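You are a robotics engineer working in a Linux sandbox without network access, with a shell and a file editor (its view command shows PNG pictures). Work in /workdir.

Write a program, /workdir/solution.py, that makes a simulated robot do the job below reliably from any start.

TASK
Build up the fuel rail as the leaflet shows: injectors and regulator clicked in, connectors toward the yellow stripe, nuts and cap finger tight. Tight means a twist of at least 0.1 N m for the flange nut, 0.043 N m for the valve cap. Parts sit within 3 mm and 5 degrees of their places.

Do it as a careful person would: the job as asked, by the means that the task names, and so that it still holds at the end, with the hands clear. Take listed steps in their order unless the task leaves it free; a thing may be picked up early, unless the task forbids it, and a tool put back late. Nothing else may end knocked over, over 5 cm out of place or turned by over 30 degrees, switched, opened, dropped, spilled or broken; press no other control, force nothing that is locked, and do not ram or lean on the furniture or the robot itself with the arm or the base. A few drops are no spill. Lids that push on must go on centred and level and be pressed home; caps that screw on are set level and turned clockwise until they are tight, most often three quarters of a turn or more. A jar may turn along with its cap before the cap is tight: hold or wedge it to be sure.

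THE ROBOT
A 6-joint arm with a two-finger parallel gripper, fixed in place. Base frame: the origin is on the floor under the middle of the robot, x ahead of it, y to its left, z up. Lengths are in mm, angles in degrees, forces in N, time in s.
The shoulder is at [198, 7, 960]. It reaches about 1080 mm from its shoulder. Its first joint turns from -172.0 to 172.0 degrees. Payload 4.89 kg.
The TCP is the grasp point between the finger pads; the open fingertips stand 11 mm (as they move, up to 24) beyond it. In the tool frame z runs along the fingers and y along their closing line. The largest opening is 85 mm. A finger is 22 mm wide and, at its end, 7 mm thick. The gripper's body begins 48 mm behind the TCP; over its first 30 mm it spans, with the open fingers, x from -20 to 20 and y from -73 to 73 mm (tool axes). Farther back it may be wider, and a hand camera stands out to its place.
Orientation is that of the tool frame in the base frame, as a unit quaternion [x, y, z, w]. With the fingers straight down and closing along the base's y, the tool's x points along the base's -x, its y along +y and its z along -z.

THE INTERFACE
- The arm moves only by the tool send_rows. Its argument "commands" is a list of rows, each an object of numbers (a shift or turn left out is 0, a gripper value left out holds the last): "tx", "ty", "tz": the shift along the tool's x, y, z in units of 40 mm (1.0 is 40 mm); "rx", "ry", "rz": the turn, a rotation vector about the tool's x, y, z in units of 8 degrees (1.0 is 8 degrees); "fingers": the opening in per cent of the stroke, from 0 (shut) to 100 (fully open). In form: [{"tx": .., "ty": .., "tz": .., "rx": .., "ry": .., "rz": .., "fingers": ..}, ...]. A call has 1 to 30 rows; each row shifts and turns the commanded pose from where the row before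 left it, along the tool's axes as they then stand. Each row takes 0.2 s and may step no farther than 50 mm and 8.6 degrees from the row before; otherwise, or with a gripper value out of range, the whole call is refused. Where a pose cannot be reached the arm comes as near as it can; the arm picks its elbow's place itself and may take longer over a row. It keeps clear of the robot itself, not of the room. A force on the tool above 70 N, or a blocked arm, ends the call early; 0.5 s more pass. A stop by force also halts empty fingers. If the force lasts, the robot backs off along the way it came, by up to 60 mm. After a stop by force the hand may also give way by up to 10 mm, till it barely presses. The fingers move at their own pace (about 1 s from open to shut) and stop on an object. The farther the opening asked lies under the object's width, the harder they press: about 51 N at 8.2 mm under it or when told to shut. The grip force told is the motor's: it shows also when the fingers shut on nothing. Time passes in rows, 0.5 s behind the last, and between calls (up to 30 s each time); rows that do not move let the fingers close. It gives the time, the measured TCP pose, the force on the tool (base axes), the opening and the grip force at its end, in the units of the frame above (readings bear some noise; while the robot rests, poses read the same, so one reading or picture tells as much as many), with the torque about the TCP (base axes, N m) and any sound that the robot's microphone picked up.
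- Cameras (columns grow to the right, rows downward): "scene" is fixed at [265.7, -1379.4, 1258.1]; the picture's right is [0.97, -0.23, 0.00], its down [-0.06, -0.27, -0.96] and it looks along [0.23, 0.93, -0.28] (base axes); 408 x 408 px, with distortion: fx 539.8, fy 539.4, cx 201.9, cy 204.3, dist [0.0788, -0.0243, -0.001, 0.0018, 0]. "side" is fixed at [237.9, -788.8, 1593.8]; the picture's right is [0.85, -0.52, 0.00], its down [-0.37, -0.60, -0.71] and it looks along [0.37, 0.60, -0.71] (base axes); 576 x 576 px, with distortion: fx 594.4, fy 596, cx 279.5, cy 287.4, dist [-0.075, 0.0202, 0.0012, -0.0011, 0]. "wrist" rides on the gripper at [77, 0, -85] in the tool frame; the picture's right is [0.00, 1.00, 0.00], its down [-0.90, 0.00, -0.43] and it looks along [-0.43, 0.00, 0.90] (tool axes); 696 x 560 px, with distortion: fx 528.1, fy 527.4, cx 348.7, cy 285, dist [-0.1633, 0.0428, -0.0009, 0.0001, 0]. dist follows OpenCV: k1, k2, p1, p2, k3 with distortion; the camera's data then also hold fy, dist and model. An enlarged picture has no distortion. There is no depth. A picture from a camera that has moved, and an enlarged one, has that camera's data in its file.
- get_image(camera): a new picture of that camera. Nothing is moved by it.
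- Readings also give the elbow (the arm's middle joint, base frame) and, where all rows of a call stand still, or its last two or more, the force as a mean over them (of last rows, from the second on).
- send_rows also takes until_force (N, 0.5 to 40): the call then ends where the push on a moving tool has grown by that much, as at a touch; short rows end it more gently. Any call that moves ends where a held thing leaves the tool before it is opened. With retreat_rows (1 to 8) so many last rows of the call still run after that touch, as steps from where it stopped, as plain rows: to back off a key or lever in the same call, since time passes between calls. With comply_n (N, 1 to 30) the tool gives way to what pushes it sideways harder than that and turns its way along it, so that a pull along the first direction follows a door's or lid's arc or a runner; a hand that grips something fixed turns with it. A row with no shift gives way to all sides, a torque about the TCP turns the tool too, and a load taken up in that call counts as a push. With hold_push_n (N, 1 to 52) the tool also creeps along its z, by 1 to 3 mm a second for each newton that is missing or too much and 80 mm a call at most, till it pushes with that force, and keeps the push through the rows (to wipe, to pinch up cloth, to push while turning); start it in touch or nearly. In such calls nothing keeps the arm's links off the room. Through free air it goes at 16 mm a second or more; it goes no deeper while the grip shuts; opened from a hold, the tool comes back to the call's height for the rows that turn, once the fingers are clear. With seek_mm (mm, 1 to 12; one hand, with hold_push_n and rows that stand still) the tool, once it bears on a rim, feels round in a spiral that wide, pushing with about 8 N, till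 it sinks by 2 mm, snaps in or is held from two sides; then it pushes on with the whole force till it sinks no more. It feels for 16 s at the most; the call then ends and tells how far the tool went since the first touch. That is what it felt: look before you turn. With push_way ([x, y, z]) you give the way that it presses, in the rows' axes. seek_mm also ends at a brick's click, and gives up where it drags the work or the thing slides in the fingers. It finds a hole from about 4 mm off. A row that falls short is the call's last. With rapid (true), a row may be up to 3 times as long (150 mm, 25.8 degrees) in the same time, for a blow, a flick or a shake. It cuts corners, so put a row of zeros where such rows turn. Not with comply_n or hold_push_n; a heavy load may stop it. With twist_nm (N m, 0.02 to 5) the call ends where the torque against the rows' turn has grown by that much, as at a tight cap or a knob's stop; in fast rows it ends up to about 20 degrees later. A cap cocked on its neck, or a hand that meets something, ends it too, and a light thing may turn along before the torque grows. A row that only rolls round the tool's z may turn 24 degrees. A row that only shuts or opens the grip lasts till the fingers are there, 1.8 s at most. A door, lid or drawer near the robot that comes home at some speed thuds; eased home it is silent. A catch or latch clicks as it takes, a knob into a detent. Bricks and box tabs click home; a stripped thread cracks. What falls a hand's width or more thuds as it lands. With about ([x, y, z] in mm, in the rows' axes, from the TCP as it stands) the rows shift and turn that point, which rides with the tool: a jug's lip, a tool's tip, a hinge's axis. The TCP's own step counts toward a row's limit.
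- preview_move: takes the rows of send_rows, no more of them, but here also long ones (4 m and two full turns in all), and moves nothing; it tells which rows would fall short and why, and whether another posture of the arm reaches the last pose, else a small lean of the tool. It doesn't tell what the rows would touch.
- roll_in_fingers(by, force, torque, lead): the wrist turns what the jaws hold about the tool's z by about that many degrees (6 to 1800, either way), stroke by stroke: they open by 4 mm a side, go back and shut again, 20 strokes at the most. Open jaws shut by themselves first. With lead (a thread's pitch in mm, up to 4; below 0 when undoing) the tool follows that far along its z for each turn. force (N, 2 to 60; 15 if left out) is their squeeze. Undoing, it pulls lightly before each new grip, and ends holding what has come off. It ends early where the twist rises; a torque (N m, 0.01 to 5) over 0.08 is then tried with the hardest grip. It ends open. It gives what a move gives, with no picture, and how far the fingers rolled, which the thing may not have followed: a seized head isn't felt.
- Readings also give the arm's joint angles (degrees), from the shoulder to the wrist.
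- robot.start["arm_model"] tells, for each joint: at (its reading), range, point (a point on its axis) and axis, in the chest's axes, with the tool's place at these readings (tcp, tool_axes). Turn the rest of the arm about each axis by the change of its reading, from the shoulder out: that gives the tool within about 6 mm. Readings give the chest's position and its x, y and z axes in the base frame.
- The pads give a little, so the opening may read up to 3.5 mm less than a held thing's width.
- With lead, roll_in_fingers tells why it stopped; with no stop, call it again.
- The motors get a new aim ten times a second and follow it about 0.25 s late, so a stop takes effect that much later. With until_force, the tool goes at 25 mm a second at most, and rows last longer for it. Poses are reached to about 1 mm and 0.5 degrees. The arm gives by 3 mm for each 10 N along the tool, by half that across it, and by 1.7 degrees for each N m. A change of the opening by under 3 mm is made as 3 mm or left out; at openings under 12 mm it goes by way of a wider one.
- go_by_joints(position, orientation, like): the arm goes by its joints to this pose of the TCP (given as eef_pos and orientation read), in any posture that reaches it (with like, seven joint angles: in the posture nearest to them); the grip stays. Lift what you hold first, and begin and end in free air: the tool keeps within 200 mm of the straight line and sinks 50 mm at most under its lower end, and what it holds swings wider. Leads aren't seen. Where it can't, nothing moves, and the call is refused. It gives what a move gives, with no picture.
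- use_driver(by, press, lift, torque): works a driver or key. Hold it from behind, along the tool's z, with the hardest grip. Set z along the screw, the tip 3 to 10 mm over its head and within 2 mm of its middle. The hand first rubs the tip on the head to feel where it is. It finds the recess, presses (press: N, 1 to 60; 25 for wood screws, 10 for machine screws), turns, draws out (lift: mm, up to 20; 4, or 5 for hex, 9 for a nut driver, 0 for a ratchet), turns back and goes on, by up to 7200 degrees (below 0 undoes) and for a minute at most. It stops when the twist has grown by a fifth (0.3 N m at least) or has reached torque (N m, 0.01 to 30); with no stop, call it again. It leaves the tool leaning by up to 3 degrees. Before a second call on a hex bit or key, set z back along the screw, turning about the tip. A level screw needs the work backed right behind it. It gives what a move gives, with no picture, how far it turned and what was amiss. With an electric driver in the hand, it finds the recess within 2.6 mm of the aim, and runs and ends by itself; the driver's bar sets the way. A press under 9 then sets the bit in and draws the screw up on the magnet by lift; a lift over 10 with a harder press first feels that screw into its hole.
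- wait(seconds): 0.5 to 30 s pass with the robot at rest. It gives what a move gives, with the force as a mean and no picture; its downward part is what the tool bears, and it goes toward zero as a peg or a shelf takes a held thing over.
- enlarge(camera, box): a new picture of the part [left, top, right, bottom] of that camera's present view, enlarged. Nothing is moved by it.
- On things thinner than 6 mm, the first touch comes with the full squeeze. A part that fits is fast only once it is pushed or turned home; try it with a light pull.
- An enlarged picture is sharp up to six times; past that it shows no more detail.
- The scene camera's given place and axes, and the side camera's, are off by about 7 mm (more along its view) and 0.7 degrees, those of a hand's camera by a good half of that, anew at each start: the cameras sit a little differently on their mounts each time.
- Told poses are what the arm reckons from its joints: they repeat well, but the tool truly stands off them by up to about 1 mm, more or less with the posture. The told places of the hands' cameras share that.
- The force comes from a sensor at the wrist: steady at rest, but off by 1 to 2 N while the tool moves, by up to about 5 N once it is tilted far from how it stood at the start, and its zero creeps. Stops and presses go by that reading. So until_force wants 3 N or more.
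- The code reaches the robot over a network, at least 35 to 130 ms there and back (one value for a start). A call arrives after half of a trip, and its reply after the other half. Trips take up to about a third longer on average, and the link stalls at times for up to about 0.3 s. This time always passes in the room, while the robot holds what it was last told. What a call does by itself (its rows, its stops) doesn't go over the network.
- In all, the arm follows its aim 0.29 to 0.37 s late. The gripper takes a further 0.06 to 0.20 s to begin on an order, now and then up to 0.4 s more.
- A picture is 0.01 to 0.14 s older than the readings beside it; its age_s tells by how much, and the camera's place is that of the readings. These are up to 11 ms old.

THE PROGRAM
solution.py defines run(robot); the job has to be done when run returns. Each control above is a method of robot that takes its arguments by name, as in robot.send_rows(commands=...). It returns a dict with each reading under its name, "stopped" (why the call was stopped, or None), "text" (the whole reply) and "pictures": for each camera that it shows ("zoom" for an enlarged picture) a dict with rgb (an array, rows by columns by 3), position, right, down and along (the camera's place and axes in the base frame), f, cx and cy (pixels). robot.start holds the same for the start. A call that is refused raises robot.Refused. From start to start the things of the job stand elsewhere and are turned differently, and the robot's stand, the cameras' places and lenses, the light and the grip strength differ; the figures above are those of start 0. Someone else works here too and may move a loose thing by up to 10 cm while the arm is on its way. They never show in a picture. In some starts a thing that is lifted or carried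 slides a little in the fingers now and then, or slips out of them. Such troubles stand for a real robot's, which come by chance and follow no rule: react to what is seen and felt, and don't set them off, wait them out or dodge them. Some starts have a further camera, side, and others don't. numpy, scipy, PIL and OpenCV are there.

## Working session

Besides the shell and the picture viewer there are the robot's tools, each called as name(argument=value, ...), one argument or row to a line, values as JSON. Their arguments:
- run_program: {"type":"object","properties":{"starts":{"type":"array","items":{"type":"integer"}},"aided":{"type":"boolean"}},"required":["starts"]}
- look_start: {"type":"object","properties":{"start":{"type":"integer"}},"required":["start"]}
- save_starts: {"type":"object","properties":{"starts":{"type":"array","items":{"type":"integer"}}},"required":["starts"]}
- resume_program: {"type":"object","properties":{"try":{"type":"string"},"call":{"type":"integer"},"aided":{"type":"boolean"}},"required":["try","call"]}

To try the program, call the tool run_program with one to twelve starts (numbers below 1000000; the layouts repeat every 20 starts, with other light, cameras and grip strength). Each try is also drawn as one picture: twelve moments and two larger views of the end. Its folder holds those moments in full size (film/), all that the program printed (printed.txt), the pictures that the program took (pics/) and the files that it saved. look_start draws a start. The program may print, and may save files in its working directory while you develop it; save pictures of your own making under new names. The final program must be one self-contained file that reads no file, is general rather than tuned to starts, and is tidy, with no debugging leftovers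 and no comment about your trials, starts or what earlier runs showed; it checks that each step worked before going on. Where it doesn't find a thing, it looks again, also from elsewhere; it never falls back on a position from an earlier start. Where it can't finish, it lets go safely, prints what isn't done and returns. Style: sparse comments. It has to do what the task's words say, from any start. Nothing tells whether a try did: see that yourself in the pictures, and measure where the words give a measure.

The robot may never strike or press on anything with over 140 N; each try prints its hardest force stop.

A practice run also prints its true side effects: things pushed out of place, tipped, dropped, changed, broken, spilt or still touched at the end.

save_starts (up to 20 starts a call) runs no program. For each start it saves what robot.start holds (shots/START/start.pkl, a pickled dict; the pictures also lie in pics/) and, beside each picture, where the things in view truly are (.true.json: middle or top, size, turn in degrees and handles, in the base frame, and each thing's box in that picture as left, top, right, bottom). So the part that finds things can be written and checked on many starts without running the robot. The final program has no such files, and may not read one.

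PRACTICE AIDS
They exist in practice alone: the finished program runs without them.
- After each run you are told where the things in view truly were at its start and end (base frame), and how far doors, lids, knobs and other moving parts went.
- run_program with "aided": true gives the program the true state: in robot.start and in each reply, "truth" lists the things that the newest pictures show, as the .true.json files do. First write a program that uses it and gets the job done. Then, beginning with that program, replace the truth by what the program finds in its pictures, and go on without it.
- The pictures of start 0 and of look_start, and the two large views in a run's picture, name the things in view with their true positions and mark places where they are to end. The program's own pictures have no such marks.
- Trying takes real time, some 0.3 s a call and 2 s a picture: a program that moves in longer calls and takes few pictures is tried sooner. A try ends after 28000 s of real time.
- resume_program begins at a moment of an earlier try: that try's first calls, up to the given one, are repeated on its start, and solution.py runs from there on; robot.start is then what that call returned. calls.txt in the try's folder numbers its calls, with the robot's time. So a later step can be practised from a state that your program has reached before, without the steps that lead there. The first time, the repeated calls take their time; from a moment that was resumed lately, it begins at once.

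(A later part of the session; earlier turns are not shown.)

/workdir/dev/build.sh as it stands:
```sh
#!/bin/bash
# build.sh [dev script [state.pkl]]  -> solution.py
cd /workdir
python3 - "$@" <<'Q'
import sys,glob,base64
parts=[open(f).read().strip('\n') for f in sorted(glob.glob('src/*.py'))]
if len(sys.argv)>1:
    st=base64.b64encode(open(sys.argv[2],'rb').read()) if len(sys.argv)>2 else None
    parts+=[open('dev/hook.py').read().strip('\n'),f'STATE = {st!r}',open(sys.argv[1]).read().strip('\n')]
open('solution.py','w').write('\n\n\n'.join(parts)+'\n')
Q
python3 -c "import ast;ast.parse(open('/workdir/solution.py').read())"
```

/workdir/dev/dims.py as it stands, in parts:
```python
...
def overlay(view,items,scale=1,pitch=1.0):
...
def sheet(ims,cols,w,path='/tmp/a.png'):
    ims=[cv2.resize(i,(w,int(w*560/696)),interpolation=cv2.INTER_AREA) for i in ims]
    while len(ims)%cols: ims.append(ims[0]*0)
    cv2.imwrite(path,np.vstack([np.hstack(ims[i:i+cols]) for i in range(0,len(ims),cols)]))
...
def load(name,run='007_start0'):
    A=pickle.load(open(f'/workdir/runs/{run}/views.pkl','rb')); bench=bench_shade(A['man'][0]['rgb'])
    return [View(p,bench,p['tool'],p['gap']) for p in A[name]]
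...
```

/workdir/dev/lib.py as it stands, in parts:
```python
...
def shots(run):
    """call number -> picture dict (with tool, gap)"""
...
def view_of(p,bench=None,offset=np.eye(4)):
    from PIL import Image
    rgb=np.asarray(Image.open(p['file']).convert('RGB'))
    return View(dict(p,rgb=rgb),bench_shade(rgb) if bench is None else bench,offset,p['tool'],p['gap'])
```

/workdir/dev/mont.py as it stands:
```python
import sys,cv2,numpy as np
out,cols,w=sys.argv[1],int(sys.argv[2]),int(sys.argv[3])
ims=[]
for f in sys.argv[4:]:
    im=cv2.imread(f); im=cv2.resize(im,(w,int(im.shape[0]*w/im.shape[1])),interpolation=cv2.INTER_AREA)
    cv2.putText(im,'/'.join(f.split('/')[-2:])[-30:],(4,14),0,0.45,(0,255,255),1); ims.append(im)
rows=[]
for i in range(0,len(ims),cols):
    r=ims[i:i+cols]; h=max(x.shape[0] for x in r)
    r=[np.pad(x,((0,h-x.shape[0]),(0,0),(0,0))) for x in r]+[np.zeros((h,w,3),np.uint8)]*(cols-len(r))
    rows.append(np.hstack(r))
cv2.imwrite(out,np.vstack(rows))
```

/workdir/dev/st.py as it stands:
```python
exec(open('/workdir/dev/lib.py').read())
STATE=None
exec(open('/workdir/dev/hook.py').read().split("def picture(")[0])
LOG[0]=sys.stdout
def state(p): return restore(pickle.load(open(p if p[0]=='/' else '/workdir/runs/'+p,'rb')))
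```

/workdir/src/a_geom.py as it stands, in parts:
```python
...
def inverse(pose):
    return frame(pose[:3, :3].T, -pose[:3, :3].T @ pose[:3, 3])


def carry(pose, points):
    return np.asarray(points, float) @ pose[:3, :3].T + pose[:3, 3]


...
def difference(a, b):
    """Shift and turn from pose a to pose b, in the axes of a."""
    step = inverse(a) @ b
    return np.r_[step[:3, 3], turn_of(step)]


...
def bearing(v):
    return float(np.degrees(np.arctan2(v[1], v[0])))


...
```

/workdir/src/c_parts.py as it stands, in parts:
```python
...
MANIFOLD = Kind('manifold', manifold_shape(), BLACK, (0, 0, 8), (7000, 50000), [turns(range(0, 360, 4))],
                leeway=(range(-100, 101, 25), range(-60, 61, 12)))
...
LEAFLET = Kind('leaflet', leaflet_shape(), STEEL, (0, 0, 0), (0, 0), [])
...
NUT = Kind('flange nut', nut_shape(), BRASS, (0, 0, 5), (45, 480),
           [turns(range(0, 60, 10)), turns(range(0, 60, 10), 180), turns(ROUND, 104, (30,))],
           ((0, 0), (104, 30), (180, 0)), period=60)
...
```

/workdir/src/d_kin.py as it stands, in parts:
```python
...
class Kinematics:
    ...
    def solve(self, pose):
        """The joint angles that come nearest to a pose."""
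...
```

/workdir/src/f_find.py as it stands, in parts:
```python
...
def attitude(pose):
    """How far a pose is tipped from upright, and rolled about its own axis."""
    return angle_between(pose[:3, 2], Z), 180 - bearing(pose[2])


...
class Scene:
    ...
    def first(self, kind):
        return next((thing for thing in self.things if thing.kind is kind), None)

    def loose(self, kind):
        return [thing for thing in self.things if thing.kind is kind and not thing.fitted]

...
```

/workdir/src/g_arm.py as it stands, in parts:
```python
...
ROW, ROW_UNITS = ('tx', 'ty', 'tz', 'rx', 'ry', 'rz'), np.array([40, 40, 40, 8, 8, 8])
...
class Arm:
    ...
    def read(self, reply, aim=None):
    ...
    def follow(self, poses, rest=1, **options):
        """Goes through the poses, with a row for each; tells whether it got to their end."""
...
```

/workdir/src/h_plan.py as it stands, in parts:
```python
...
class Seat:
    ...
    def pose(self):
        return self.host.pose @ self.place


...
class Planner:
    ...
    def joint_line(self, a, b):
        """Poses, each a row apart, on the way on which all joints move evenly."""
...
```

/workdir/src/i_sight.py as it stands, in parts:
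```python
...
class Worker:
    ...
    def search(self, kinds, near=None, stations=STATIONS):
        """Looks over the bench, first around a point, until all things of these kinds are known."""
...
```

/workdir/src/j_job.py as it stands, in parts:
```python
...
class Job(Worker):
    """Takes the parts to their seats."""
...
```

```bash
cd /workdir && cut -c1-330 runs/026_start0/probe.txt
```

```text
{'stopped': None, 'text': "would fall short: row 13, 14, 15, 16, 17, 18, 19, 20, 21, 22, 23, 24, 25, 26, 27, 28, 29, 30 (row 13: the arm would meet the robot's body; short by 11.0 mm and 2.0 degrees; another posture of the arm reaches the last pose)", 'would fall short': "row 13, 14, 15, 16, 17, 18, 19, 20, 21, 22, 23, 24, 25, 2
[-85. -20. 110.  90.  90.   0.] would fall short: row 13, 14, 15, 16, 17, 18, 19, 20, 21, 22, 23, 24, 25, 26, 27, 28, 29, 30 (row 13: the arm would meet the robot's body; short by 11.0 mm and 2.0 degrees; another posture of the arm reaches the last pose)
[-85.   0.  90.  90.  90.   0.] would fall short: row 16, 17, 18, 19, 20, 21, 22, 23, 24, 25, 26, 27, 28, 29, 30 (row 16: the arm would meet the robot's body; short by 29.0 mm and 3.0 degrees; another posture of the arm reaches the last pose)
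[-85.   0. 130. 130.  90.   0.] would fall short: row 14, 15, 16, 17, 18, 19, 20, 21, 22, 23, 24, 25, 26, 27, 28, 29, 30 (row 14: the arm would meet the robot's body; short by 18.0 mm and 2.0 degrees; another posture of the arm reaches the last pose)
[-85.  20.  50.  45.  95.   0.] would fall short: row 14, 15, 16, 17, 18, 19, 20, 21, 22, 23, 24, 25, 26, 27, 28, 29, 30 (row 14: the arm would meet the robot's body; short by 27.0 mm and 3.0 degrees; no clear posture reaches the last pose from here; it does with the tool turned by [-6.0, -13.0, -5.0] degrees about the base axes
[-85.  20.  90. 110.  90.   0.] would fall short: row 14, 15, 16, 17, 18, 19, 20, 21, 22, 23, 24, 25, 26, 27, 28, 29, 30 (row 14: the arm would meet the robot's body; short by 32.0 mm and 3.0 degrees; another posture of the arm reaches the last pose)
[-85.  20. 125. 145.  90.   0.] would fall short: row 14, 15, 16, 17, 18, 19, 20, 21, 22, 23, 24, 25, 26, 27, 28, 29, 30 (row 14: the arm would meet the robot's body; short by 19.0 mm and 2.0 degrees; no clear posture reaches the last pose from here)
[-85.  45.  30.  75.  90.   0.] would fall short: row 17, 18, 19, 20, 21, 22, 23, 24, 25, 26, 27, 28, 29, 30 (row 17: the arm would meet the robot's body; short by 20.0 mm and 1.0 degrees; no clear posture reaches the last pose from here; it does with the tool turned by [-29.0, -8.0, 0.0] degrees about the base axes)
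[-85.  45.  70. 115.  90.   0.] would fall short: row 17, 18, 19, 20, 21, 22, 23, 24, 25, 26, 27, 28, 29, 30 (row 17: the arm would meet the robot's body; short by 11.0 mm and 1.0 degrees; no clear posture reaches the last pose from here)
[-85.  45. 125. 188.  31.   0.] would fall short: row 18, 19, 20, 21, 22, 23, 24, 25, 26, 27, 28, 29, 30 (row 18: the arm would meet the robot's body; short by 10.0 mm and 1.0 degrees; no clear posture reaches the last pose from here)
[-85.  45. 125. 170.  90.   0.] would fall short: row 18, 19, 20, 21, 22, 23, 24, 25, 26, 27, 28, 29, 30 (row 18: the arm would meet the robot's body; short by 7.0 mm and 1.0 degrees; no clear posture reaches the last pose from here)
[-85.  65.  40. 105.  90.   0.] would fall short: row 26, 27, 28, 29, 30 (row 26: the arm would meet the robot's body; short by 17.0 mm and 1.0 degrees; no clear posture reaches the last pose from here)
[-85.  65.  90. 155.  90.   0.] would fall short: row 26, 27, 28, 29, 30 (row 26: the arm would meet the robot's body; short by 14.0 mm and 1.0 degrees; no clear posture reaches the last pose from here)
[ 85. -20. 110.  90.  90.   0.] would fall short: row 4, 5, 6, 7, 8, 9, 10, 11, 12, 13, 14, 15, 16, 17, 18, 19, 20, 21, 22, 23, 24, 25, 26, 27, 28, 29, 30 (row 4: the arm would meet the robot's body; short by 23.0 mm and 2.0 degrees; another posture of the arm reaches the last pose)
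[85.  0. 90. 90. 90.  0.] would fall short: row 16, 17, 18, 19, 20, 21, 22, 23, 24, 25, 26, 27, 28, 29, 30 (row 16: the arm would meet the robot's body; short by 29.0 mm and 3.0 degrees; another posture of the arm reaches the last pose)
[ 85.   0. 130. 130.  90.   0.] would fall short: row 16, 17, 18, 19, 20, 21, 22, 23, 24, 25, 26, 27, 28, 29, 30 (row 16: the arm would meet the robot's body; short by 24.0 mm and 3.0 degrees; another posture of the arm reaches the last pose)
[85. 20. 50. 45. 95.  0.] would fall short: row 19, 20, 21, 22, 23, 24, 25, 26, 27, 28, 29, 30 (row 19: the arm would meet the robot's body; short by 21.0 mm and 2.0 degrees; no clear posture reaches the last pose from here; it does with the tool turned by [13.0, -4.0, 6.0] degrees about the base axes)
[ 85.  20.  90. 110.  90.   0.] would fall short: row 19, 20, 21, 22, 23, 24, 25, 26, 27, 28, 29, 30 (row 19: the arm would meet the robot's body; short by 26.0 mm and 2.0 degrees; another posture of the arm reaches the last pose)
[ 85.  20. 125. 145.  90.   0.] would fall short: row 19, 20, 21, 22, 23, 24, 25, 26, 27, 28, 29, 30 (row 19: the arm would meet the robot's body; short by 20.0 mm and 2.0 degrees; no clear posture reaches the last pose from here)
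[85. 45. 30. 75. 90.  0.] would fall short: row 18, 19, 20, 21, 22, 23, 24, 25, 26, 27, 28, 29, 30 (row 18: the arm would meet the robot's body; short by 7.0 mm and 1.0 degrees; no clear posture reaches the last pose from here; it does with the tool turned by [-7.0, 13.0, 0.0] degrees about the base axes)
[ 85.  45.  70. 115.  90.   0.] would fall short: row 18, 19, 20, 21, 22, 23, 24, 25, 26, 27, 28, 29, 30 (row 18: the arm would meet the robot's body; short by 8.0 mm and 1.0 degrees; no clear posture reaches the last pose from here)
[ 85.  45. 125. 188.  31.   0.] would fall short: row 18, 19, 20, 21, 22, 23, 24, 25, 26, 27, 28, 29, 30 (row 18: the arm would meet the robot's body; short by 6.0 mm and 1.0 degrees; no clear posture reaches the last pose from here)
[ 85.  45. 125. 170.  90.   0.] would fall short: row 18, 19, 20, 21, 22, 23, 24, 25, 26, 27, 28, 29, 30 (row 18: the arm would meet the robot's body; short by 6.0 mm and 1.0 degrees; no clear posture reaches the last pose from here)
[ 85.  65.  40. 105.  90.   0.] would fall short: row 18, 19, 20, 21, 22, 23, 24, 25, 26, 27, 28, 29, 30 (row 18: the arm would meet the robot's body; short by 23.0 mm and 2.0 degrees; no clear posture reaches the last pose from here)
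[ 85.  65.  90. 155.  90.   0.] would fall short: row 18, 19, 20, 21, 22, 23, 24, 25, 26, 27, 28, 29, 30 (row 18: the arm would meet the robot's body; short by 18.0 mm and 2.0 degrees; no clear posture reaches the last pose from here)
```

```bash
cd /workdir && cat > dev/x_probe.py <<'E'
def run(robot):
    import re
    job = Job(robot); k = job.planner.kinematics; arm = job.arm
    def preview(qs):
        poses = [k.pose(q) for q in qs]
        rows = [dict(zip(ROW, (difference(a, b) / ROW_UNITS).tolist())) for a, b in zip([arm.aim] + poses, poses)]
        return robot.preview_move(commands=rows)
    out = open('probe.txt', 'w')
    for sign in (-1, 1):
        q1 = np.array([sign * 80, 15, 80, 95, 90, 0.]); job.scene.fences = []; arm.follow(job.planner.joint_line(arm.aim, k.pose(q1))); q0 = k.solve(arm.aim)
        for lift in (-30, -15, -5, 5, 15, 25, 30, 35, 40, 45, 50, 55, 60, 70) if sign < 0 else (-30, -15, 0, 30, 60):
            res = []
            for bend, lean, swing in ((30, 0, 90), (70, 0, 90), (110, 0, 90), (140, 0, 90), (110, 50, 90), (110, -40, 90), (100, 0, 35), (100, 0, 145)):
                q = np.array([sign * 85, lift, bend, lift + bend + lean, swing, 0.])
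                qs = list(np.linspace(q0, q, 7)[1:]) + [q + [sign * 2 * i, 0, 0, 0, 0, 0] for i in range(1, 25)]
                try: r = preview(qs)
                except robot.Refused as e: res.append('ref'); continue
                m = re.search(r'\(row (\d+): (.*?);', r['text'])
                res.append('ok' if not m else f"{85 + 2 * (int(m[1]) - 7)}" + ('' if 'body' in m[2] else '(' + m[2][:8] + ')'))
            print(sign, lift, *res, file=out, flush=True)
E
dev/build.sh dev/x_probe.py
```

```text
(no output)
```

run_program(
  starts=[14],
)

```text
start 14: the program ran to its end; ended at 24 s after 155 calls; force stops 0; side effects: none; picture: runs/027_start14/film.png
truly, at the start (base frame, mm): fuel rail middle [608.0, -471.0, 763.0], turned -127.0 degrees; green injector middle [604.0, -274.0, 749.0], turned -86.0 degrees; green injector middle [508.0, -178.0, 749.0], turned 73.0 degrees; green injector middle [336.0, -688.0, 749.0], turned 122.0 degrees; green injector middle [418.0, -485.0, 757.0], turned 15.0 degrees; flange nut middle [74.0, -594.0, 745.0], turned 178.0 degrees; flange nut middle [42.0, -757.0, 745.0], turned 34.0 degrees; pressure regulator middle [6.0, -804.0, 758.0], turned -171.0 degrees; valve cap middle [143.0, -589.0, 748.0], turned -21.0 degrees
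truly, at the end (base frame, mm): fuel rail middle [608.0, -471.0, 763.0], turned -127.0 degrees; green injector middle [604.0, -274.0, 749.0], turned -86.0 degrees; green injector middle [508.0, -178.0, 749.0], turned 73.0 degrees; green injector middle [336.0, -688.0, 749.0], turned 122.0 degrees; green injector middle [418.0, -485.0, 757.0], turned 15.0 degrees; flange nut middle [74.0, -594.0, 745.0], turned 178.0 degrees; flange nut middle [42.0, -757.0, 745.0], turned 34.0 degrees; pressure regulator middle [6.0, -804.0, 758.0], turned -171.0 degrees; valve cap middle [143.0, -589.0, 748.0], turned -21.0 degrees
```

```bash
cd /workdir && cut -c1-330 runs/027_start14/probe.txt; for r in 025_start1 025_start25; do python3 dev/sum.py $r | grep -B1 -A1 "does not get" | cut -c1-260; done
```

```text
-1 -30 ok 79 111 113 109 111 85 85
-1 -15 ok 81 105 107 105 105 105 105
-1 -5 79 91 113 105 113 113 115 115
-1 5 83 109 113 107 113 115 113 113
-1 15 97 109 111 109 111 111 111 111
-1 25 109 109 109 107 109 109 109 109
-1 30 111 111 111 109 111 111 111 111
-1 35 113 113 113 111 113 113 113 113
-1 40 115 115 115 111 115 117 115 115
-1 45 119 119 121 111 121 121 121 121
-1 50 129 131 ok 83 ok ok ok ok
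-1 55 ok ok ok 83 ok ok ok ok
-1 60 ok ok ok 83 ok ok ok ok
-1 70 ok ok ok 83 ok ok ok ok
1 -30 79 79 79 79 79 79 79 79
1 -15 83 83 83 83 83 83 83 83
1 0 113 113 113 113 113 113 113 113
1 30 125 125 125 125 125 125 125 125
1 60 123 123 123 107 123 123 123 123
142 inj w33 0/0>mani left0.5/1.1 * ver(q0.72 z-0.1 r-0)
161 inj w14 32/60>bloc loc170(q0.83 13mm 74d) loc173(q0.78 13mm 74d) loc176(q0.83 13mm 70d) loc179(q0.78 11mm 59d) !!Trouble the hand does not get to the injector
179 inj w14 33/60>bloc loc182(q0.76 3mm 11d) left0.4/-0.2
--
461 cap w16 0/0>bench scan(cap.9) left0.7/0.1
481 cap w16 45/45>bench loc485(q0.92 4mm 180d) loc487(q0.82 4mm 180d) loc489(q0.91 3mm 180d) loc491(q0.82 3mm 180d) loc493(q0.91 3mm 180d) !!Trouble the hand does not get to the valve cap
493 cap w16 45/45>bench loc495(q0.82 3mm 180d) loc497(q0.9 3mm 180d) loc499(q0.82 3mm 180d) left0.9/-1.3
202 rai w22 15/56>mani scan(rai.26) loc207(q0.44 0mm 0d) !!Trouble the rail is not where it was
207 rai w20 26/60>bench scan(rai.39) loc212(q0.47 8mm 4d) !!Trouble the arm does not get where it should
221 rai w22 35/0>mani loc234(q0.27 0mm 0d) !!Trouble the rail is not where it was
```

```bash
cd /workdir && awk '/## checkpoint 161/{f=1} /## checkpoint 19/{f=0} f' runs/025_start1/log.txt | cut -c1-170 | head -40; python3 dev/mont.py /tmp/m.jpg 4 450 runs/025_start1/o_1{64,67,70,73,76,79,82}_loc.jpg runs/025_start1/o_48{5,7}_loc.jpg runs/025_start1/o_49{5,7,9}_loc.jpg 2>&1 | tail -1; ls runs/025_start1/o_1[678]*
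```

```text
## checkpoint 161
  plan injector w 68 at [ 0.   12.05 34.  ] leans 9 9 open 82 82 manifold [408.76 -32.7   12.03] 1.7s
  plan injector w 68 at [ 0.   12.05 34.  ] leans 9 9 open 82 82 manifold [408.76 -32.7   12.03] 1.6s
162 333.7 rows commands=17 -> [556.5, 387.5, 868.9] F [-0.8, 0.1, -0.3] gap 47.5 0.1  | 
163 334.8 rows commands=2 -> [558.7, 387.4, 869.1] F [-1.0, 0.4, 0.2] gap 47.5 0.0  | 
  locate 164 injector q 0.80 moved [-0.85 -0.09  0.  ] [ 0.   -0.02  0.  ] foot 739.1 tilt 92.0 4.5s
  plan injector w 21 at [-5.12 19.12 14.  ] leans 6 6 open 26 35 manifold [397.3   26.09  12.03] 2.2s
165 342.8 rows commands=[26.0] -> [558.8, 387.4, 869.3] F [-1.2, 0.2, 0.2] gap 25.8 0.1  | 
166 346.4 rows commands=15 -> [541.8, 400.3, 839.5] F [-0.4, -0.2, -0.1] gap 25.5 0.1  | 
  locate 167 injector q 0.81 moved [0.55 0.54 0.  ] [ 0.02 -0.11  0.  ] foot 739.1 tilt 92.0 4.8s
  plan injector w 68 at [-0.   12.05 34.  ] leans 9 9 open 82 82 manifold [408.76 -32.7   12.03] 1.9s
168 354.8 rows commands=[82.0] -> [541.8, 400.3, 839.5] F [-0.7, -0.2, -0.2] gap 81.7 0.1  | 
169 358.3 rows commands=14 -> [556.6, 426.0, 831.1] F [-0.2, -1.1, 0.4] gap 81.7 0.0  | 
  locate 170 injector q 0.83 moved [ 1.98 -9.65  8.59] [  0.06   0.17 -73.73] foot 739.1 tilt 92.2 4.7s
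  plan injector w 13.5 at [-22.     5.89  70.53] leans 33 60 open 22.5 27.5 injector block [-25.  -30.    8.8] 0.5s
171 365.2 rows commands=[22.5] -> [556.6, 426.1, 831.2] F [-0.5, -1.2, 0.5] gap 22.0 0.1  | 
172 368.6 rows commands=14 -> [628.3, 435.7, 844.1] F [-1.2, 0.2, -0.2] gap 22.0 0.0  | 
  locate 173 injector q 0.78 moved [-2.24  9.44 -8.59] [-0.21 -0.02 73.73] foot 739.1 tilt 92.0 4.5s
  plan injector w 68 at [-0.   12.05 34.  ] leans 9 9 open 82 82 manifold [408.76 -32.7   12.03] 2.1s
174 376.9 rows commands=[82.0] -> [628.3, 435.8, 844.0] F [-1.0, -0.5, -0.2] gap 82.5 0.0  | 
175 380.4 rows commands=14 -> [556.6, 425.9, 831.2] F [-0.3, -0.9, 0.2] gap 82.5 0.0  | 
  locate 176 injector q 0.83 moved [ 2.3  -8.98  8.82] [  0.16  -0.11 -69.9 ] foot 739.1 tilt 92.0 4.3s
  plan injector w 13.5 at [-22.     5.89  70.53] leans 32 60 open 22.5 27.5 injector block [-25.  -30.    8.8] 0.4s
177 386.8 rows commands=[22.5] -> [556.6, 426.1, 831.4] F [-0.2, -1.1, 0.2] gap 22.4 0.0  | 
178 390.2 rows commands=14 -> [629.3, 430.0, 845.2] F [-1.1, -0.3, -0.5] gap 22.4 0.1  | 
  locate 179 injector q 0.78 moved [-1.36  9.19 -6.16] [-0.61 -0.45 59.14] foot 739.1 tilt 91.3 4.0s
#! Trouble the hand does not get to the injector
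## checkpoint 179
  plan injector w 13.5 at [-0.   22.78 70.53] leans 37 60 open 27.5 27.5 injector block [-25.  -30.    8.8] 0.4s
  plan injector w 13.5 at [-0.   22.78 70.53] leans 37 60 open 27.5 27.5 injector block [-25.  -30.    8.8] 0.4s
180 396.2 rows commands=[27.5] -> [629.3, 430.1, 845.3] F [-1.2, -0.3, -0.6] gap 27.7 0.0  | 
181 397.6 rows commands=4 -> [623.3, 456.5, 830.5] F [-0.1, -0.5, -0.1] gap 27.7 0.1  | 
  locate 182 injector q 0.76 moved [-0.72  0.08 -2.66] [ 0.61  0.33 10.76] foot 739.1 tilt 92.0 4.4s
  plan injector w 13.5 at [-0.   22.78 70.53] leans 33 60 open 22.5 27.5 injector block [-25.  -30.    8.8] 0.4s
183 403.6 rows commands=[22.5] -> [623.2, 456.4, 830.5] F [-0.5, -0.4, 0.1] gap 22.4 0.0  | 
184 404.8 rows commands=3 -> [627.0, 442.3, 830.3] F [-0.4, -0.2, 0.1] gap 22.4 0.0  | 
185 405.9 rows commands=2 -> [617.0, 436.7, 812.7] F [-1.5, -0.1, -0.7] gap 22.4 0.2  | 
186 408.7 rows commands=4 until_force=8 -> [592.4, 425.0, 770.8] F [-0.5, 0.2, 0.0] gap 22.4 0.0  | 
187 409.9 rows commands=[0.0] -> [592.5, 425.0, 771.0] F [-0.6, 0.7, 0.5] gap 12.5 47.8  | 
188 411.2 rows commands=3 -> [592.0, 424.6, 810.8] F [-1.3, 0.0, -1.0] gap 12.2 47.9  | 
runs/025_start1/o_161_ver.jpg
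runs/025_start1/o_164_loc.jpg
runs/025_start1/o_167_loc.jpg
runs/025_start1/o_170_loc.jpg
runs/025_start1/o_173_loc.jpg
runs/025_start1/o_176_loc.jpg
runs/025_start1/o_179_loc.jpg
runs/025_start1/o_182_loc.jpg
```

View /tmp/m.jpg

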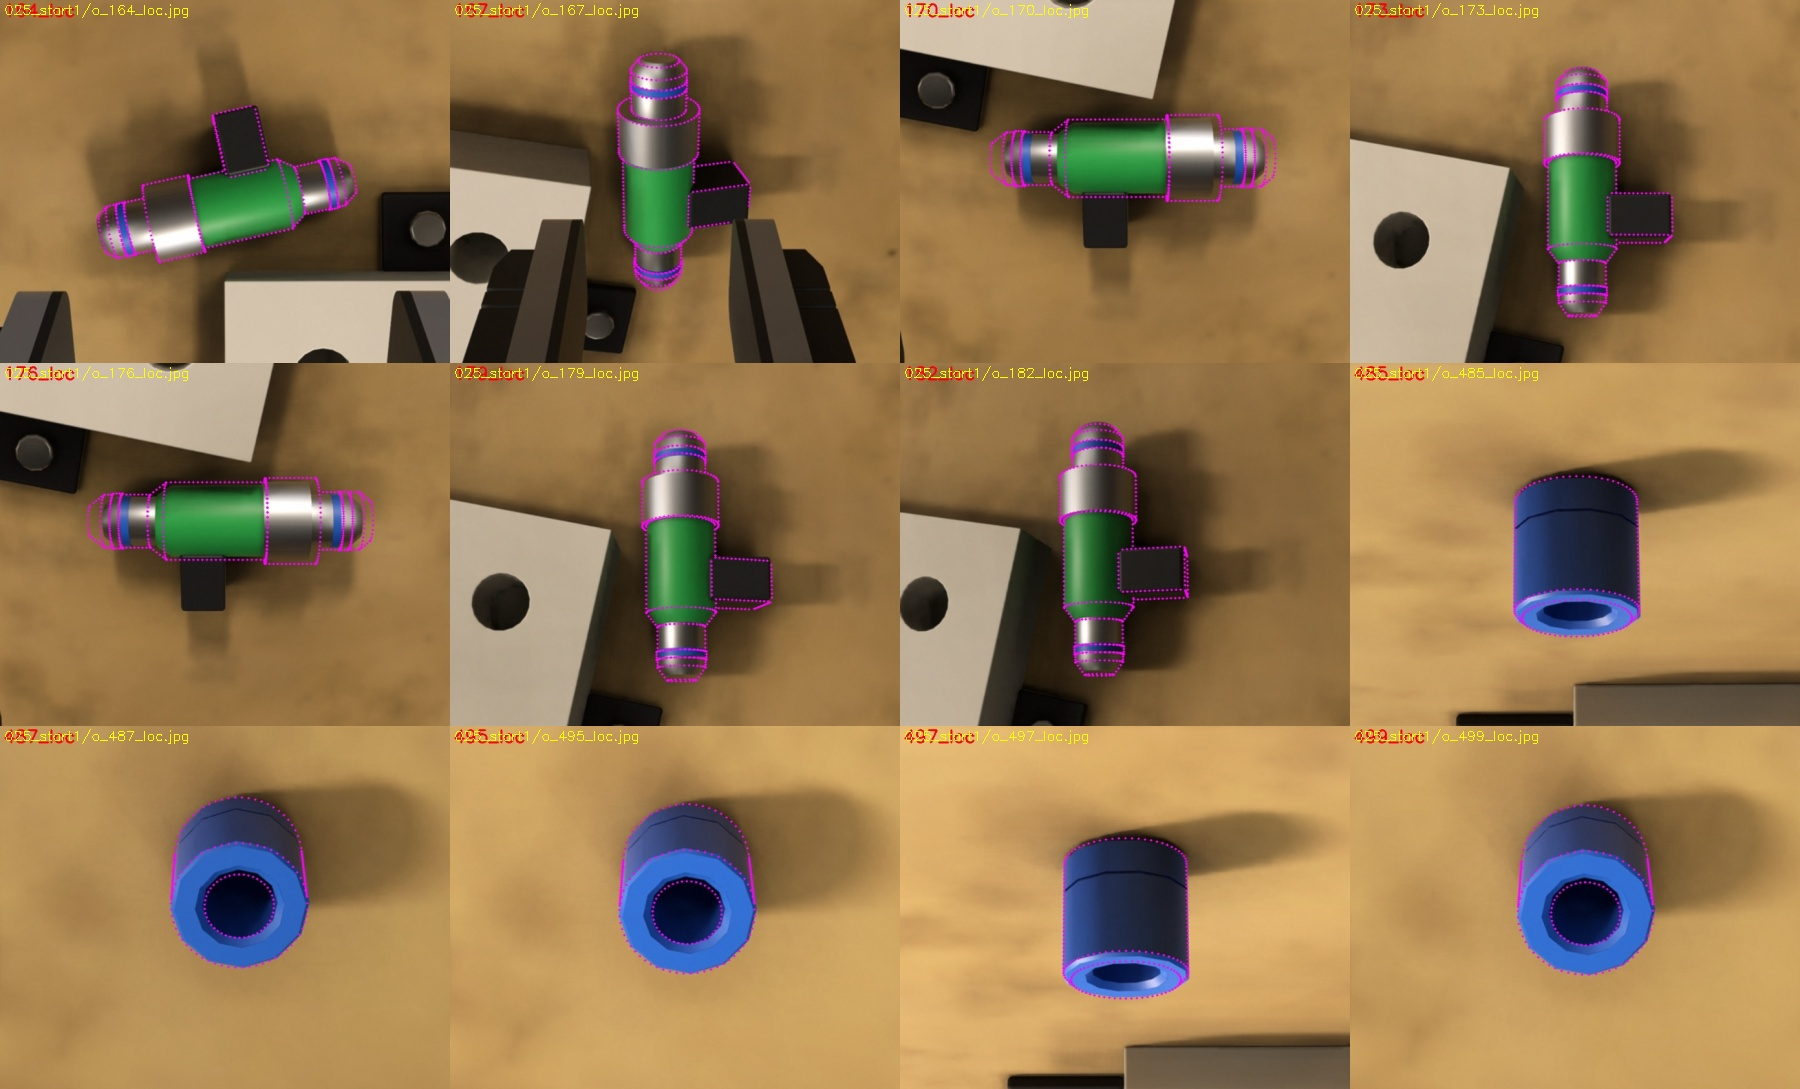

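```bash
cd /workdir && awk '/## checkpoint 481/{f=1} /## checkpoint 51/{f=0} f' runs/025_start1/log.txt | cut -c1-170 | head -26; awk '/## checkpoint 207/{f=1} /## checkpoint 221/{f=0} f' runs/025_start25/log.txt | cut -c1-250 | tail -14
```

```text
## checkpoint 481
  plan valve cap w 15.7 at [  7.37   4.26 -13.75] leans 30 60 open 29.7 29.7 manifold [360.   -67.97  17.73] 1.3s
  plan valve cap w 15.7 at [  7.37   4.26 -13.75] leans 30 60 open 29.7 29.7 manifold [360.   -67.97  17.73] 1.3s
482 1339.8 rows commands=5 -> [551.1, -287.7, 868.5] F [0.5, -1.8, -0.1] gap 29.6 0.2  | 
  locate 483 valve cap q 1.00 moved [-0.19  0.36  0.17] [ 0. -0. -0.] foot 739.1 tilt 180.0 0.6s
  plan valve cap w 15.7 at [ 14.11   0.   -10.77] leans 45 45 open 29.7 29.7 manifold [472.02 -60.    12.85] 2.0s
484 1346.6 rows commands=17 -> [486.5, -320.2, 815.9] F [1.3, -1.4, 0.6] gap 29.6 0.2  | 
  locate 485 valve cap q 0.92 moved [ 4.46 -0.18 -0.05] [180.  -0.   0.] foot 739.1 tilt 0.0 0.4s
  plan valve cap w 15.7 at [ 0.    0.   28.46] leans 0 0 open 29.7 29.7 rail [-125.     0.    38.3] 0.1s
486 1349.4 rows commands=8 -> [554.2, -319.9, 837.6] F [-0.4, -1.1, 0.3] gap 29.6 0.1  | 
  locate 487 valve cap q 0.82 moved [-3.65  0.14  0.05] [180.   0.   0.] foot 739.1 tilt 180.0 0.5s
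  plan valve cap w 15.7 at [ 14.11   0.   -10.77] leans 45 45 open 29.7 29.7 manifold [472.02 -60.    12.85] 2.0s
488 1354.2 rows commands=8 -> [488.0, -319.8, 815.5] F [1.1, -2.7, 0.5] gap 29.6 0.0  | 
  locate 489 valve cap q 0.91 moved [ 3.33 -0.02 -0.05] [180.  -0.   0.] foot 739.1 tilt 0.0 0.5s
  plan valve cap w 15.7 at [ 0.    0.   28.46] leans 0 0 open 29.7 29.7 rail [-125.     0.    38.3] 0.1s
490 1357.1 rows commands=8 -> [554.3, -319.5, 838.1] F [-0.4, -1.2, 0.2] gap 29.6 0.1  | 
  locate 491 valve cap q 0.82 moved [-3.41 -0.14  0.05] [180.  -0.   0.] foot 739.1 tilt 180.0 0.5s
  plan valve cap w 15.7 at [ 14.11   0.   -10.77] leans 45 45 open 29.7 29.7 manifold [472.02 -60.    12.85] 2.0s
492 1361.9 rows commands=8 -> [487.7, -320.3, 816.3] F [0.3, -2.1, 1.6] gap 29.6 0.1  | 
  locate 493 valve cap q 0.91 moved [ 3.01 -0.1  -0.05] [180.   0.   0.] foot 739.1 tilt 0.0 0.5s
#! Trouble the hand does not get to the valve cap
## checkpoint 493
  plan valve cap w 15.7 at [ 0.    0.   28.46] leans 0 0 open 29.7 29.7 rail [-125.     0.    38.3] 0.1s
  plan valve cap w 15.7 at [ 0.    0.   28.46] leans 0 0 open 29.7 29.7 rail [-125.     0.    38.3] 0.1s
494 1364.9 rows commands=8 -> [553.8, -320.4, 837.9] F [-0.7, -1.8, -0.4] gap 29.6 0.1  | 
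  locate 495 valve cap q 0.82 moved [-3.22  0.21  0.05] [180.  -0.   0.] foot 739.1 tilt 180.0 0.5s
210 440.6 rows commands=[34.2] -> [407.2, -31.9, 1049.6] F [1.8, -0.3, 0.0] gap 36.0 0.1  | 
211 443.4 rows commands=10 -> [377.0, -39.9, 828.6] F [0.7, 0.5, -1.0] gap 36.0 0.1  | 
  locate 212 rail q 0.47 moved [0.85 0.1  8.12] [-1.18 -0.14  3.92] foot 739.0 tilt 87.5 9.0s
  plan rail w 20.2 at [ 9.67 16.74 23.1 ] leans 26 60 open 34.2 25.2 manifold [-306.98  127.11    6.54] 2.2s
213 455.6 rows commands=[34.2] -> [377.1, -39.9, 828.7] F [0.8, 0.4, -0.9] gap 36.0 0.1  | 
214 456.7 rows commands=2 -> [375.3, -43.3, 840.3] F [0.6, 0.0, -0.7] gap 36.0 0.2  | 
215 457.7 rows commands=2 -> [371.3, -51.2, 822.8] F [0.7, 0.0, -0.6] gap 36.0 0.1  | 
216 460.6 rows commands=4 until_force=8 -> [361.2, -71.1, 778.2] F [0.8, 0.5, -0.5] gap 36.0 0.1  | 
217 461.9 rows commands=[0.0] -> [361.4, -71.1, 778.5] F [1.5, -0.5, 0.4] gap 22.8 44.8  | 
218 463.4 rows commands=4 -> [361.8, -71.0, 817.7] F [0.7, 0.4, -3.7] gap 22.8 44.7  | 
219 467.9 rows commands=18 -> [692.0, 195.1, 792.4] F [-1.7, -3.5, 9.5] gap 22.8 44.3  | 
220 468.9 rows commands=2 -> [692.8, 194.2, 792.1] F [-4.7, -1.3, 19.0] gap 22.8 44.9  | 
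221 470.0 rows commands=2 -> [692.8, 194.3, 792.0] F [-6.4, -2.2, 30.2] gap 22.8 44.6  | 
#! Trouble the arm does not get where it should
```

```bash
cd /workdir && cat > /tmp/ph.py <<'E'
exec(open('/workdir/dev/st.py').read())
import glob,re
ims=[]
for run in ('025_start7','025_start27'):
    log=open(f'/workdir/runs/{run}/log.txt').read(); S=shots(run)
    sts=sorted(int(re.findall(r'state_(\d+)',f)[0]) for f in glob.glob(f'/workdir/runs/{run}/state_*.pkl'))
    for n,q in re.findall(r"scan (\d+) new \[\('flange nut', np.float64\(([\d.]+)",log):
        n=int(n)
        if n<100: continue
        j=state(f'{run}/state_{min(s for s in sts if s>=n)}.pkl'); M=j.scene.first(MANIFOLD).pose
        for t in j.scene.loose(NUT):
            print(run,n,q,carry(inverse(M),t.middle),attitude(t.pose),t.seen_from)
            for m in [m for m in S if m<=n][-2:]:
                v=view_of(S[m],j.bench,j.offset); ims.append(overlay(v,[(NUT.shape,t.pose)],1,1))
    print(*[l[:200] for l in log.split('\n') if 'DROP flange' in l or ('locate' in l and 'nut' in l)],sep='\n')
sheet(ims[:8],4,450)
E
python3 /tmp/ph.py
```

```text
025_start7 414 0.65 [-245.71  294.32   57.6 ] (101.91569813718951, 30.446842800364465) inf
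  locate 271 flange nut q 0.84 moved [0.82 0.57 0.  ] [0.   0.   0.14] foot 738.4 tilt 0.0 1.1s
  DROP flange nut [  67.24 -144.02  141.92] lean 24.853314378774428
  locate 309 flange nut q 0.82 moved [0.6  1.45 0.  ] [0.   0.   0.25] foot 738.4 tilt 0.0 0.7s
  locate 416 flange nut q 0.63 moved [ 0.07 -0.65  0.09] [-1.55 -1.57  0.61] foot 788.9 tilt 99.8 0.2s
  locate 418 flange nut q 0.49 moved [0.34 0.43 0.35] [ 2.59 -3.46  0.5 ] foot 789.1 tilt 98.1 0.2s
  locate 420 flange nut q 0.31 moved [0. 0. 0.] [0. 0. 0.] foot 789.1 tilt 98.1 1.1s
025_start27 522 0.66 [-245.51  293.49   54.24] (101.17681002101608, 32.91933106816404) inf
  locate 316 flange nut q 0.84 moved [-0.22 -0.36  0.  ] [0.   0.   0.02] foot 738.8 tilt 0.0 1.2s
  DROP flange nut [ 64.57 -74.27 185.22] lean 24.824927032318726
  locate 353 flange nut q 0.85 moved [-0.51  0.49  0.  ] [0.   0.   0.14] foot 738.8 tilt 0.0 0.8s
  locate 524 flange nut q 0.56 moved [-0.14  0.13  0.01] [-1.56 -0.46 -0.33] foot 785.4 tilt 99.9 1.2s
  locate 526 flange nut q 0.51 moved [0.42 1.4  1.28] [  7.77  -2.26 -22.83] foot 786.4 tilt 100.6 1.1s
```

View /tmp/a.png

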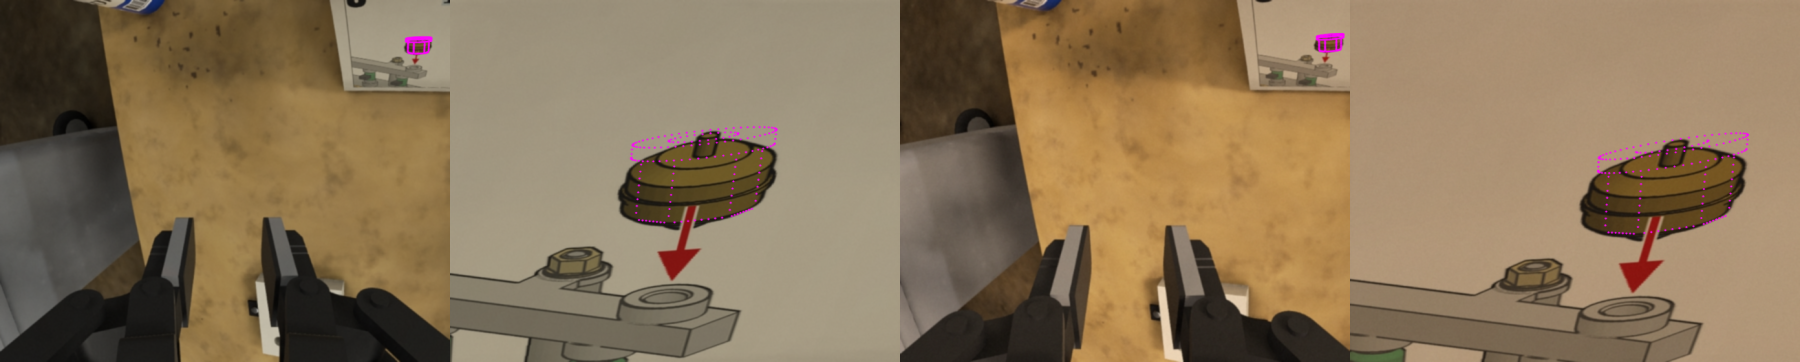

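```bash
cd /workdir && grep -n "def leaflet_shape" -A12 src/c_parts.py; grep -n "WORK_" src/c_parts.py | head -3; cat > /tmp/lf.py <<'E'
exec(open('/workdir/dev/st.py').read())
import glob,re,json
T={}
for f in glob.glob('/workdir/shots/*/pics/*.true.json')+glob.glob('/workdir/shots/*/*.true.json'):
    d=json.load(open(f)); s=int(f.split('/')[3])
    for t in (d if isinstance(d,list) else d.get('things',[])):
        if 'leaflet' in t.get('name',''): T[s%20]=t
seen=set()
for d in sorted(glob.glob('/workdir/runs/02[1-5]*')):
    s=int(d.split('start')[1]); sts=sorted(int(re.findall(r'state_(\d+)',f)[0]) for f in glob.glob(d+'/state_*.pkl'))
    if not sts: continue
    j=state(f'{d}/state_{sts[0]}.pkl'); M=j.scene.first(MANIFOLD).pose; L=j.scene.first(LEAFLET); t=T.get(s%20)
    e=None if not t else carry(inverse(L.pose),t['middle'])
    if (s%20 not in seen or L.quality<.3): print(d[14:],'m',carry(inverse(M),L.pose[:3,3]).round(),'yaw %.0f q %.2f'%(bearing(L.pose[:3,0]),L.quality),e if e is None else e.round(),t and {k:v for k,v in t.items() if k in('turn','size')})
    seen.add(s%20)
j=state('025_start7/state_414.pkl') if os.path.exists('/workdir/runs/025_start7/state_414.pkl') else None
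S=shots('025_start7'); ns=[n for n in S if not S[n]['zoom']]; ns=ns[1:4]+[n for n in ns if n<=414][-1:]
sheet([overlay(view_of(S[n],j.bench,j.offset),[(LEAFLET.shape,j.scene.first(LEAFLET).pose)],1,3) for n in ns],4,450)
E
python3 /tmp/lf.py
```

```text
50:def leaflet_shape():
51-    s = Shape(10)
52-    s.box((-210, 210), (0, 3), (0, 298), STEEL, spin(X, -27.5))
53-    return s.done()
54-
55-
56-def injector_shape():
57-    s = Shape(2)
58-    s.turned([(5.1, 0), (7.05, 2.5), (7.05, 5.2)], STEEL)
59-    s.turned([(7.15, 5.2), (7.15, 7.35)], BLUE)
60-    s.turned([(7.05, 7.35), (7.05, INJECTOR_STUB)], STEEL)
61-    s.turned([(10.5, INJECTOR_STUB), (10.5, 25.4)], STEEL)
62-    s.turned([(9.5, 25.4), (9.5, 49.5), (6.5, 53.45)], GREEN)
14:WORK_SIDE, WORK_FRONT, WORK_BACK = 600, -210, 320  # the clear part of the bench around the manifold
021_start1 m [-131.  231.    0.] yaw -100 q 0.46 None NoneTraceback (most recent call last):
  File "/tmp/lf.py", line 13, in <module>
    e=None if not t else carry(inverse(L.pose),t['middle'])
                                               ~^^^^^^^^^^
KeyError: 'middle'
```

View /tmp/a.png

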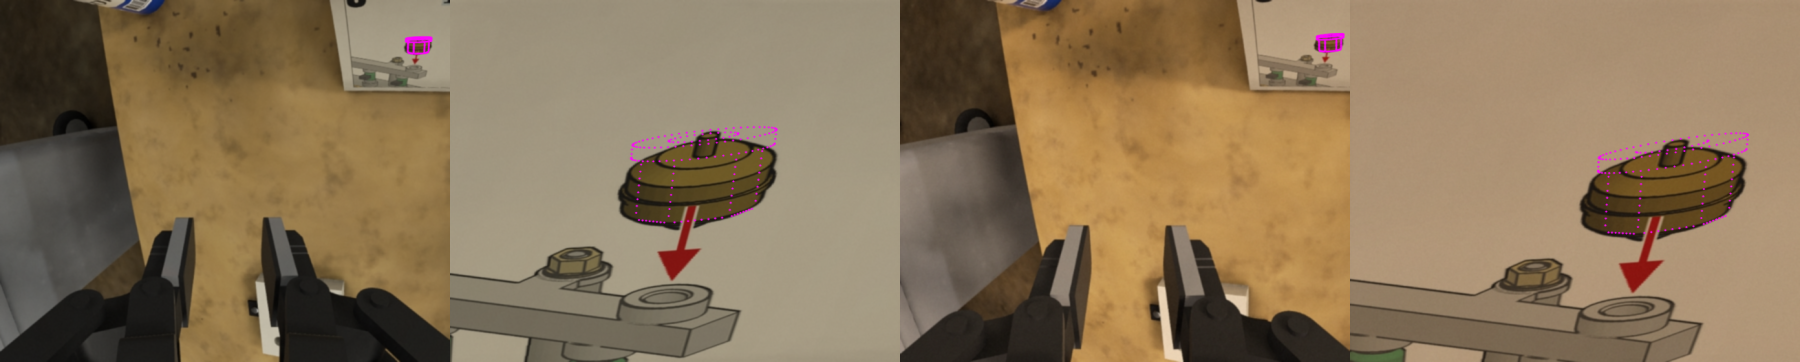

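```bash
cd /workdir && python3 - <<'E'
import json,glob
for f in glob.glob('/workdir/shots/*/pics/*.true.json')+glob.glob('/workdir/shots/*/*.true.json'):
    d=json.load(open(f))
    L=[t for t in (d if isinstance(d,list) else d.get('things',[])) if 'leaflet' in t.get('name','')]
    if L: print(L[0]); break
E
sed -i "s/t\['middle'\])/next(v for k,v in t.items() if 'middle' in k))/; s/if k in('turn','size')/if 'turn' in k/" /tmp/lf.py; python3 /tmp/lf.py
```

```text
{'name': 'leaflet', 'centre': [864.0, -230.0, 873.0], 'size': [420.0, 193.0, 265.0], 'yaw': -84.0, 'tilt': 0, 'foot_top_z': [740.0, 1005.0], 'box': [105, 341, 596, 580]}
021_start1 m [-131.  231.    0.] yaw -100 q 0.46 None NoneTraceback (most recent call last):
  File "/tmp/lf.py", line 13, in <module>
    e=None if not t else carry(inverse(L.pose),next(v for k,v in t.items() if 'middle' in k))
                                               ~~~~^^^^^^^^^^^^^^^^^^^^^^^^^^^^^^^^^^^^^^^^^
StopIteration
```

View /tmp/a.png

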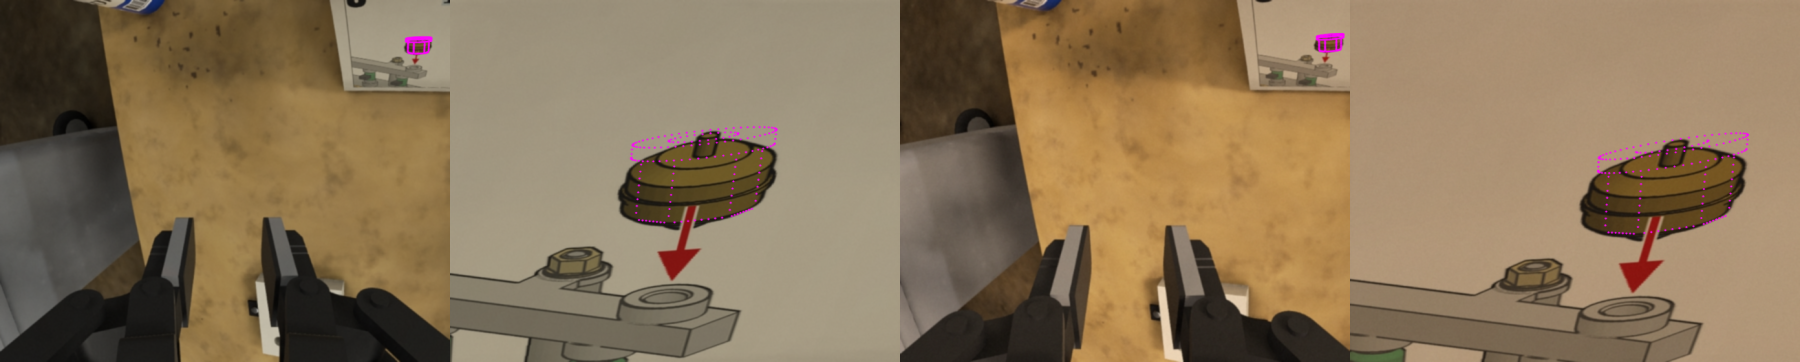

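```bash
cd /workdir && sed -i "s/if 'middle' in k/if 'centre' in k/; s/if 'turn' in k/if 'yaw' in k/" /tmp/lf.py; python3 /tmp/lf.py
```

```text
021_start1 m [-131.  231.    0.] yaw -100 q 0.46 None None
021_start10 m [-11. 192.   0.] yaw -87 q 0.58 [  1.  94. 135.] {'yaw': -87.0}
021_start11 m [ 36. 173.   0.] yaw -91 q 0.90 None None
021_start12 m [-10. 213.   0.] yaw -99 q 0.60 None None
021_start13 m [-25. 235.   0.] yaw -100 q 0.64 None None
021_start14 m [ 29. 227.   0.] yaw -137 q 0.65 None None
021_start15 m [-61. 275.   0.] yaw -88 q 0.60 None None
021_start16 m [ 59. 259.   0.] yaw -97 q 0.59 None None
021_start3 m [ 55. 194.   0.] yaw -136 q 0.45 None None
022_start17 m [ 29. 233.   0.] yaw -83 q 0.74 None None
022_start18 m [116. 237.   0.] yaw -98 q 0.43 None None
022_start19 m [ 27. 241.   0.] yaw -82 q 0.62 None None
022_start20 m [-78. 238.  -0.] yaw -83 q 0.71 None None
022_start22 m [ 16. 242.   0.] yaw -78 q 0.76 None None
022_start24 m [ 89. 239.   0.] yaw -91 q 0.49 None None
022_start25 m [119. 210.   0.] yaw -84 q 0.63 [  2.  96. 134.] {'yaw': -84.0}
022_start26 m [112. 211.  -0.] yaw -87 q 0.17 None None
022_start27 m [-108.  249.   -0.] yaw -95 q 0.85 None None
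022_start29 m [ 21. 249.   0.] yaw -98 q 0.56 None None
022_start8 m [-40. 222.   0.] yaw -95 q 0.57 None None
025_start5 m [115. 218.  -0.] yaw -88 q 0.17 [ -3.  85. 134.] {'yaw': -84.0}
```

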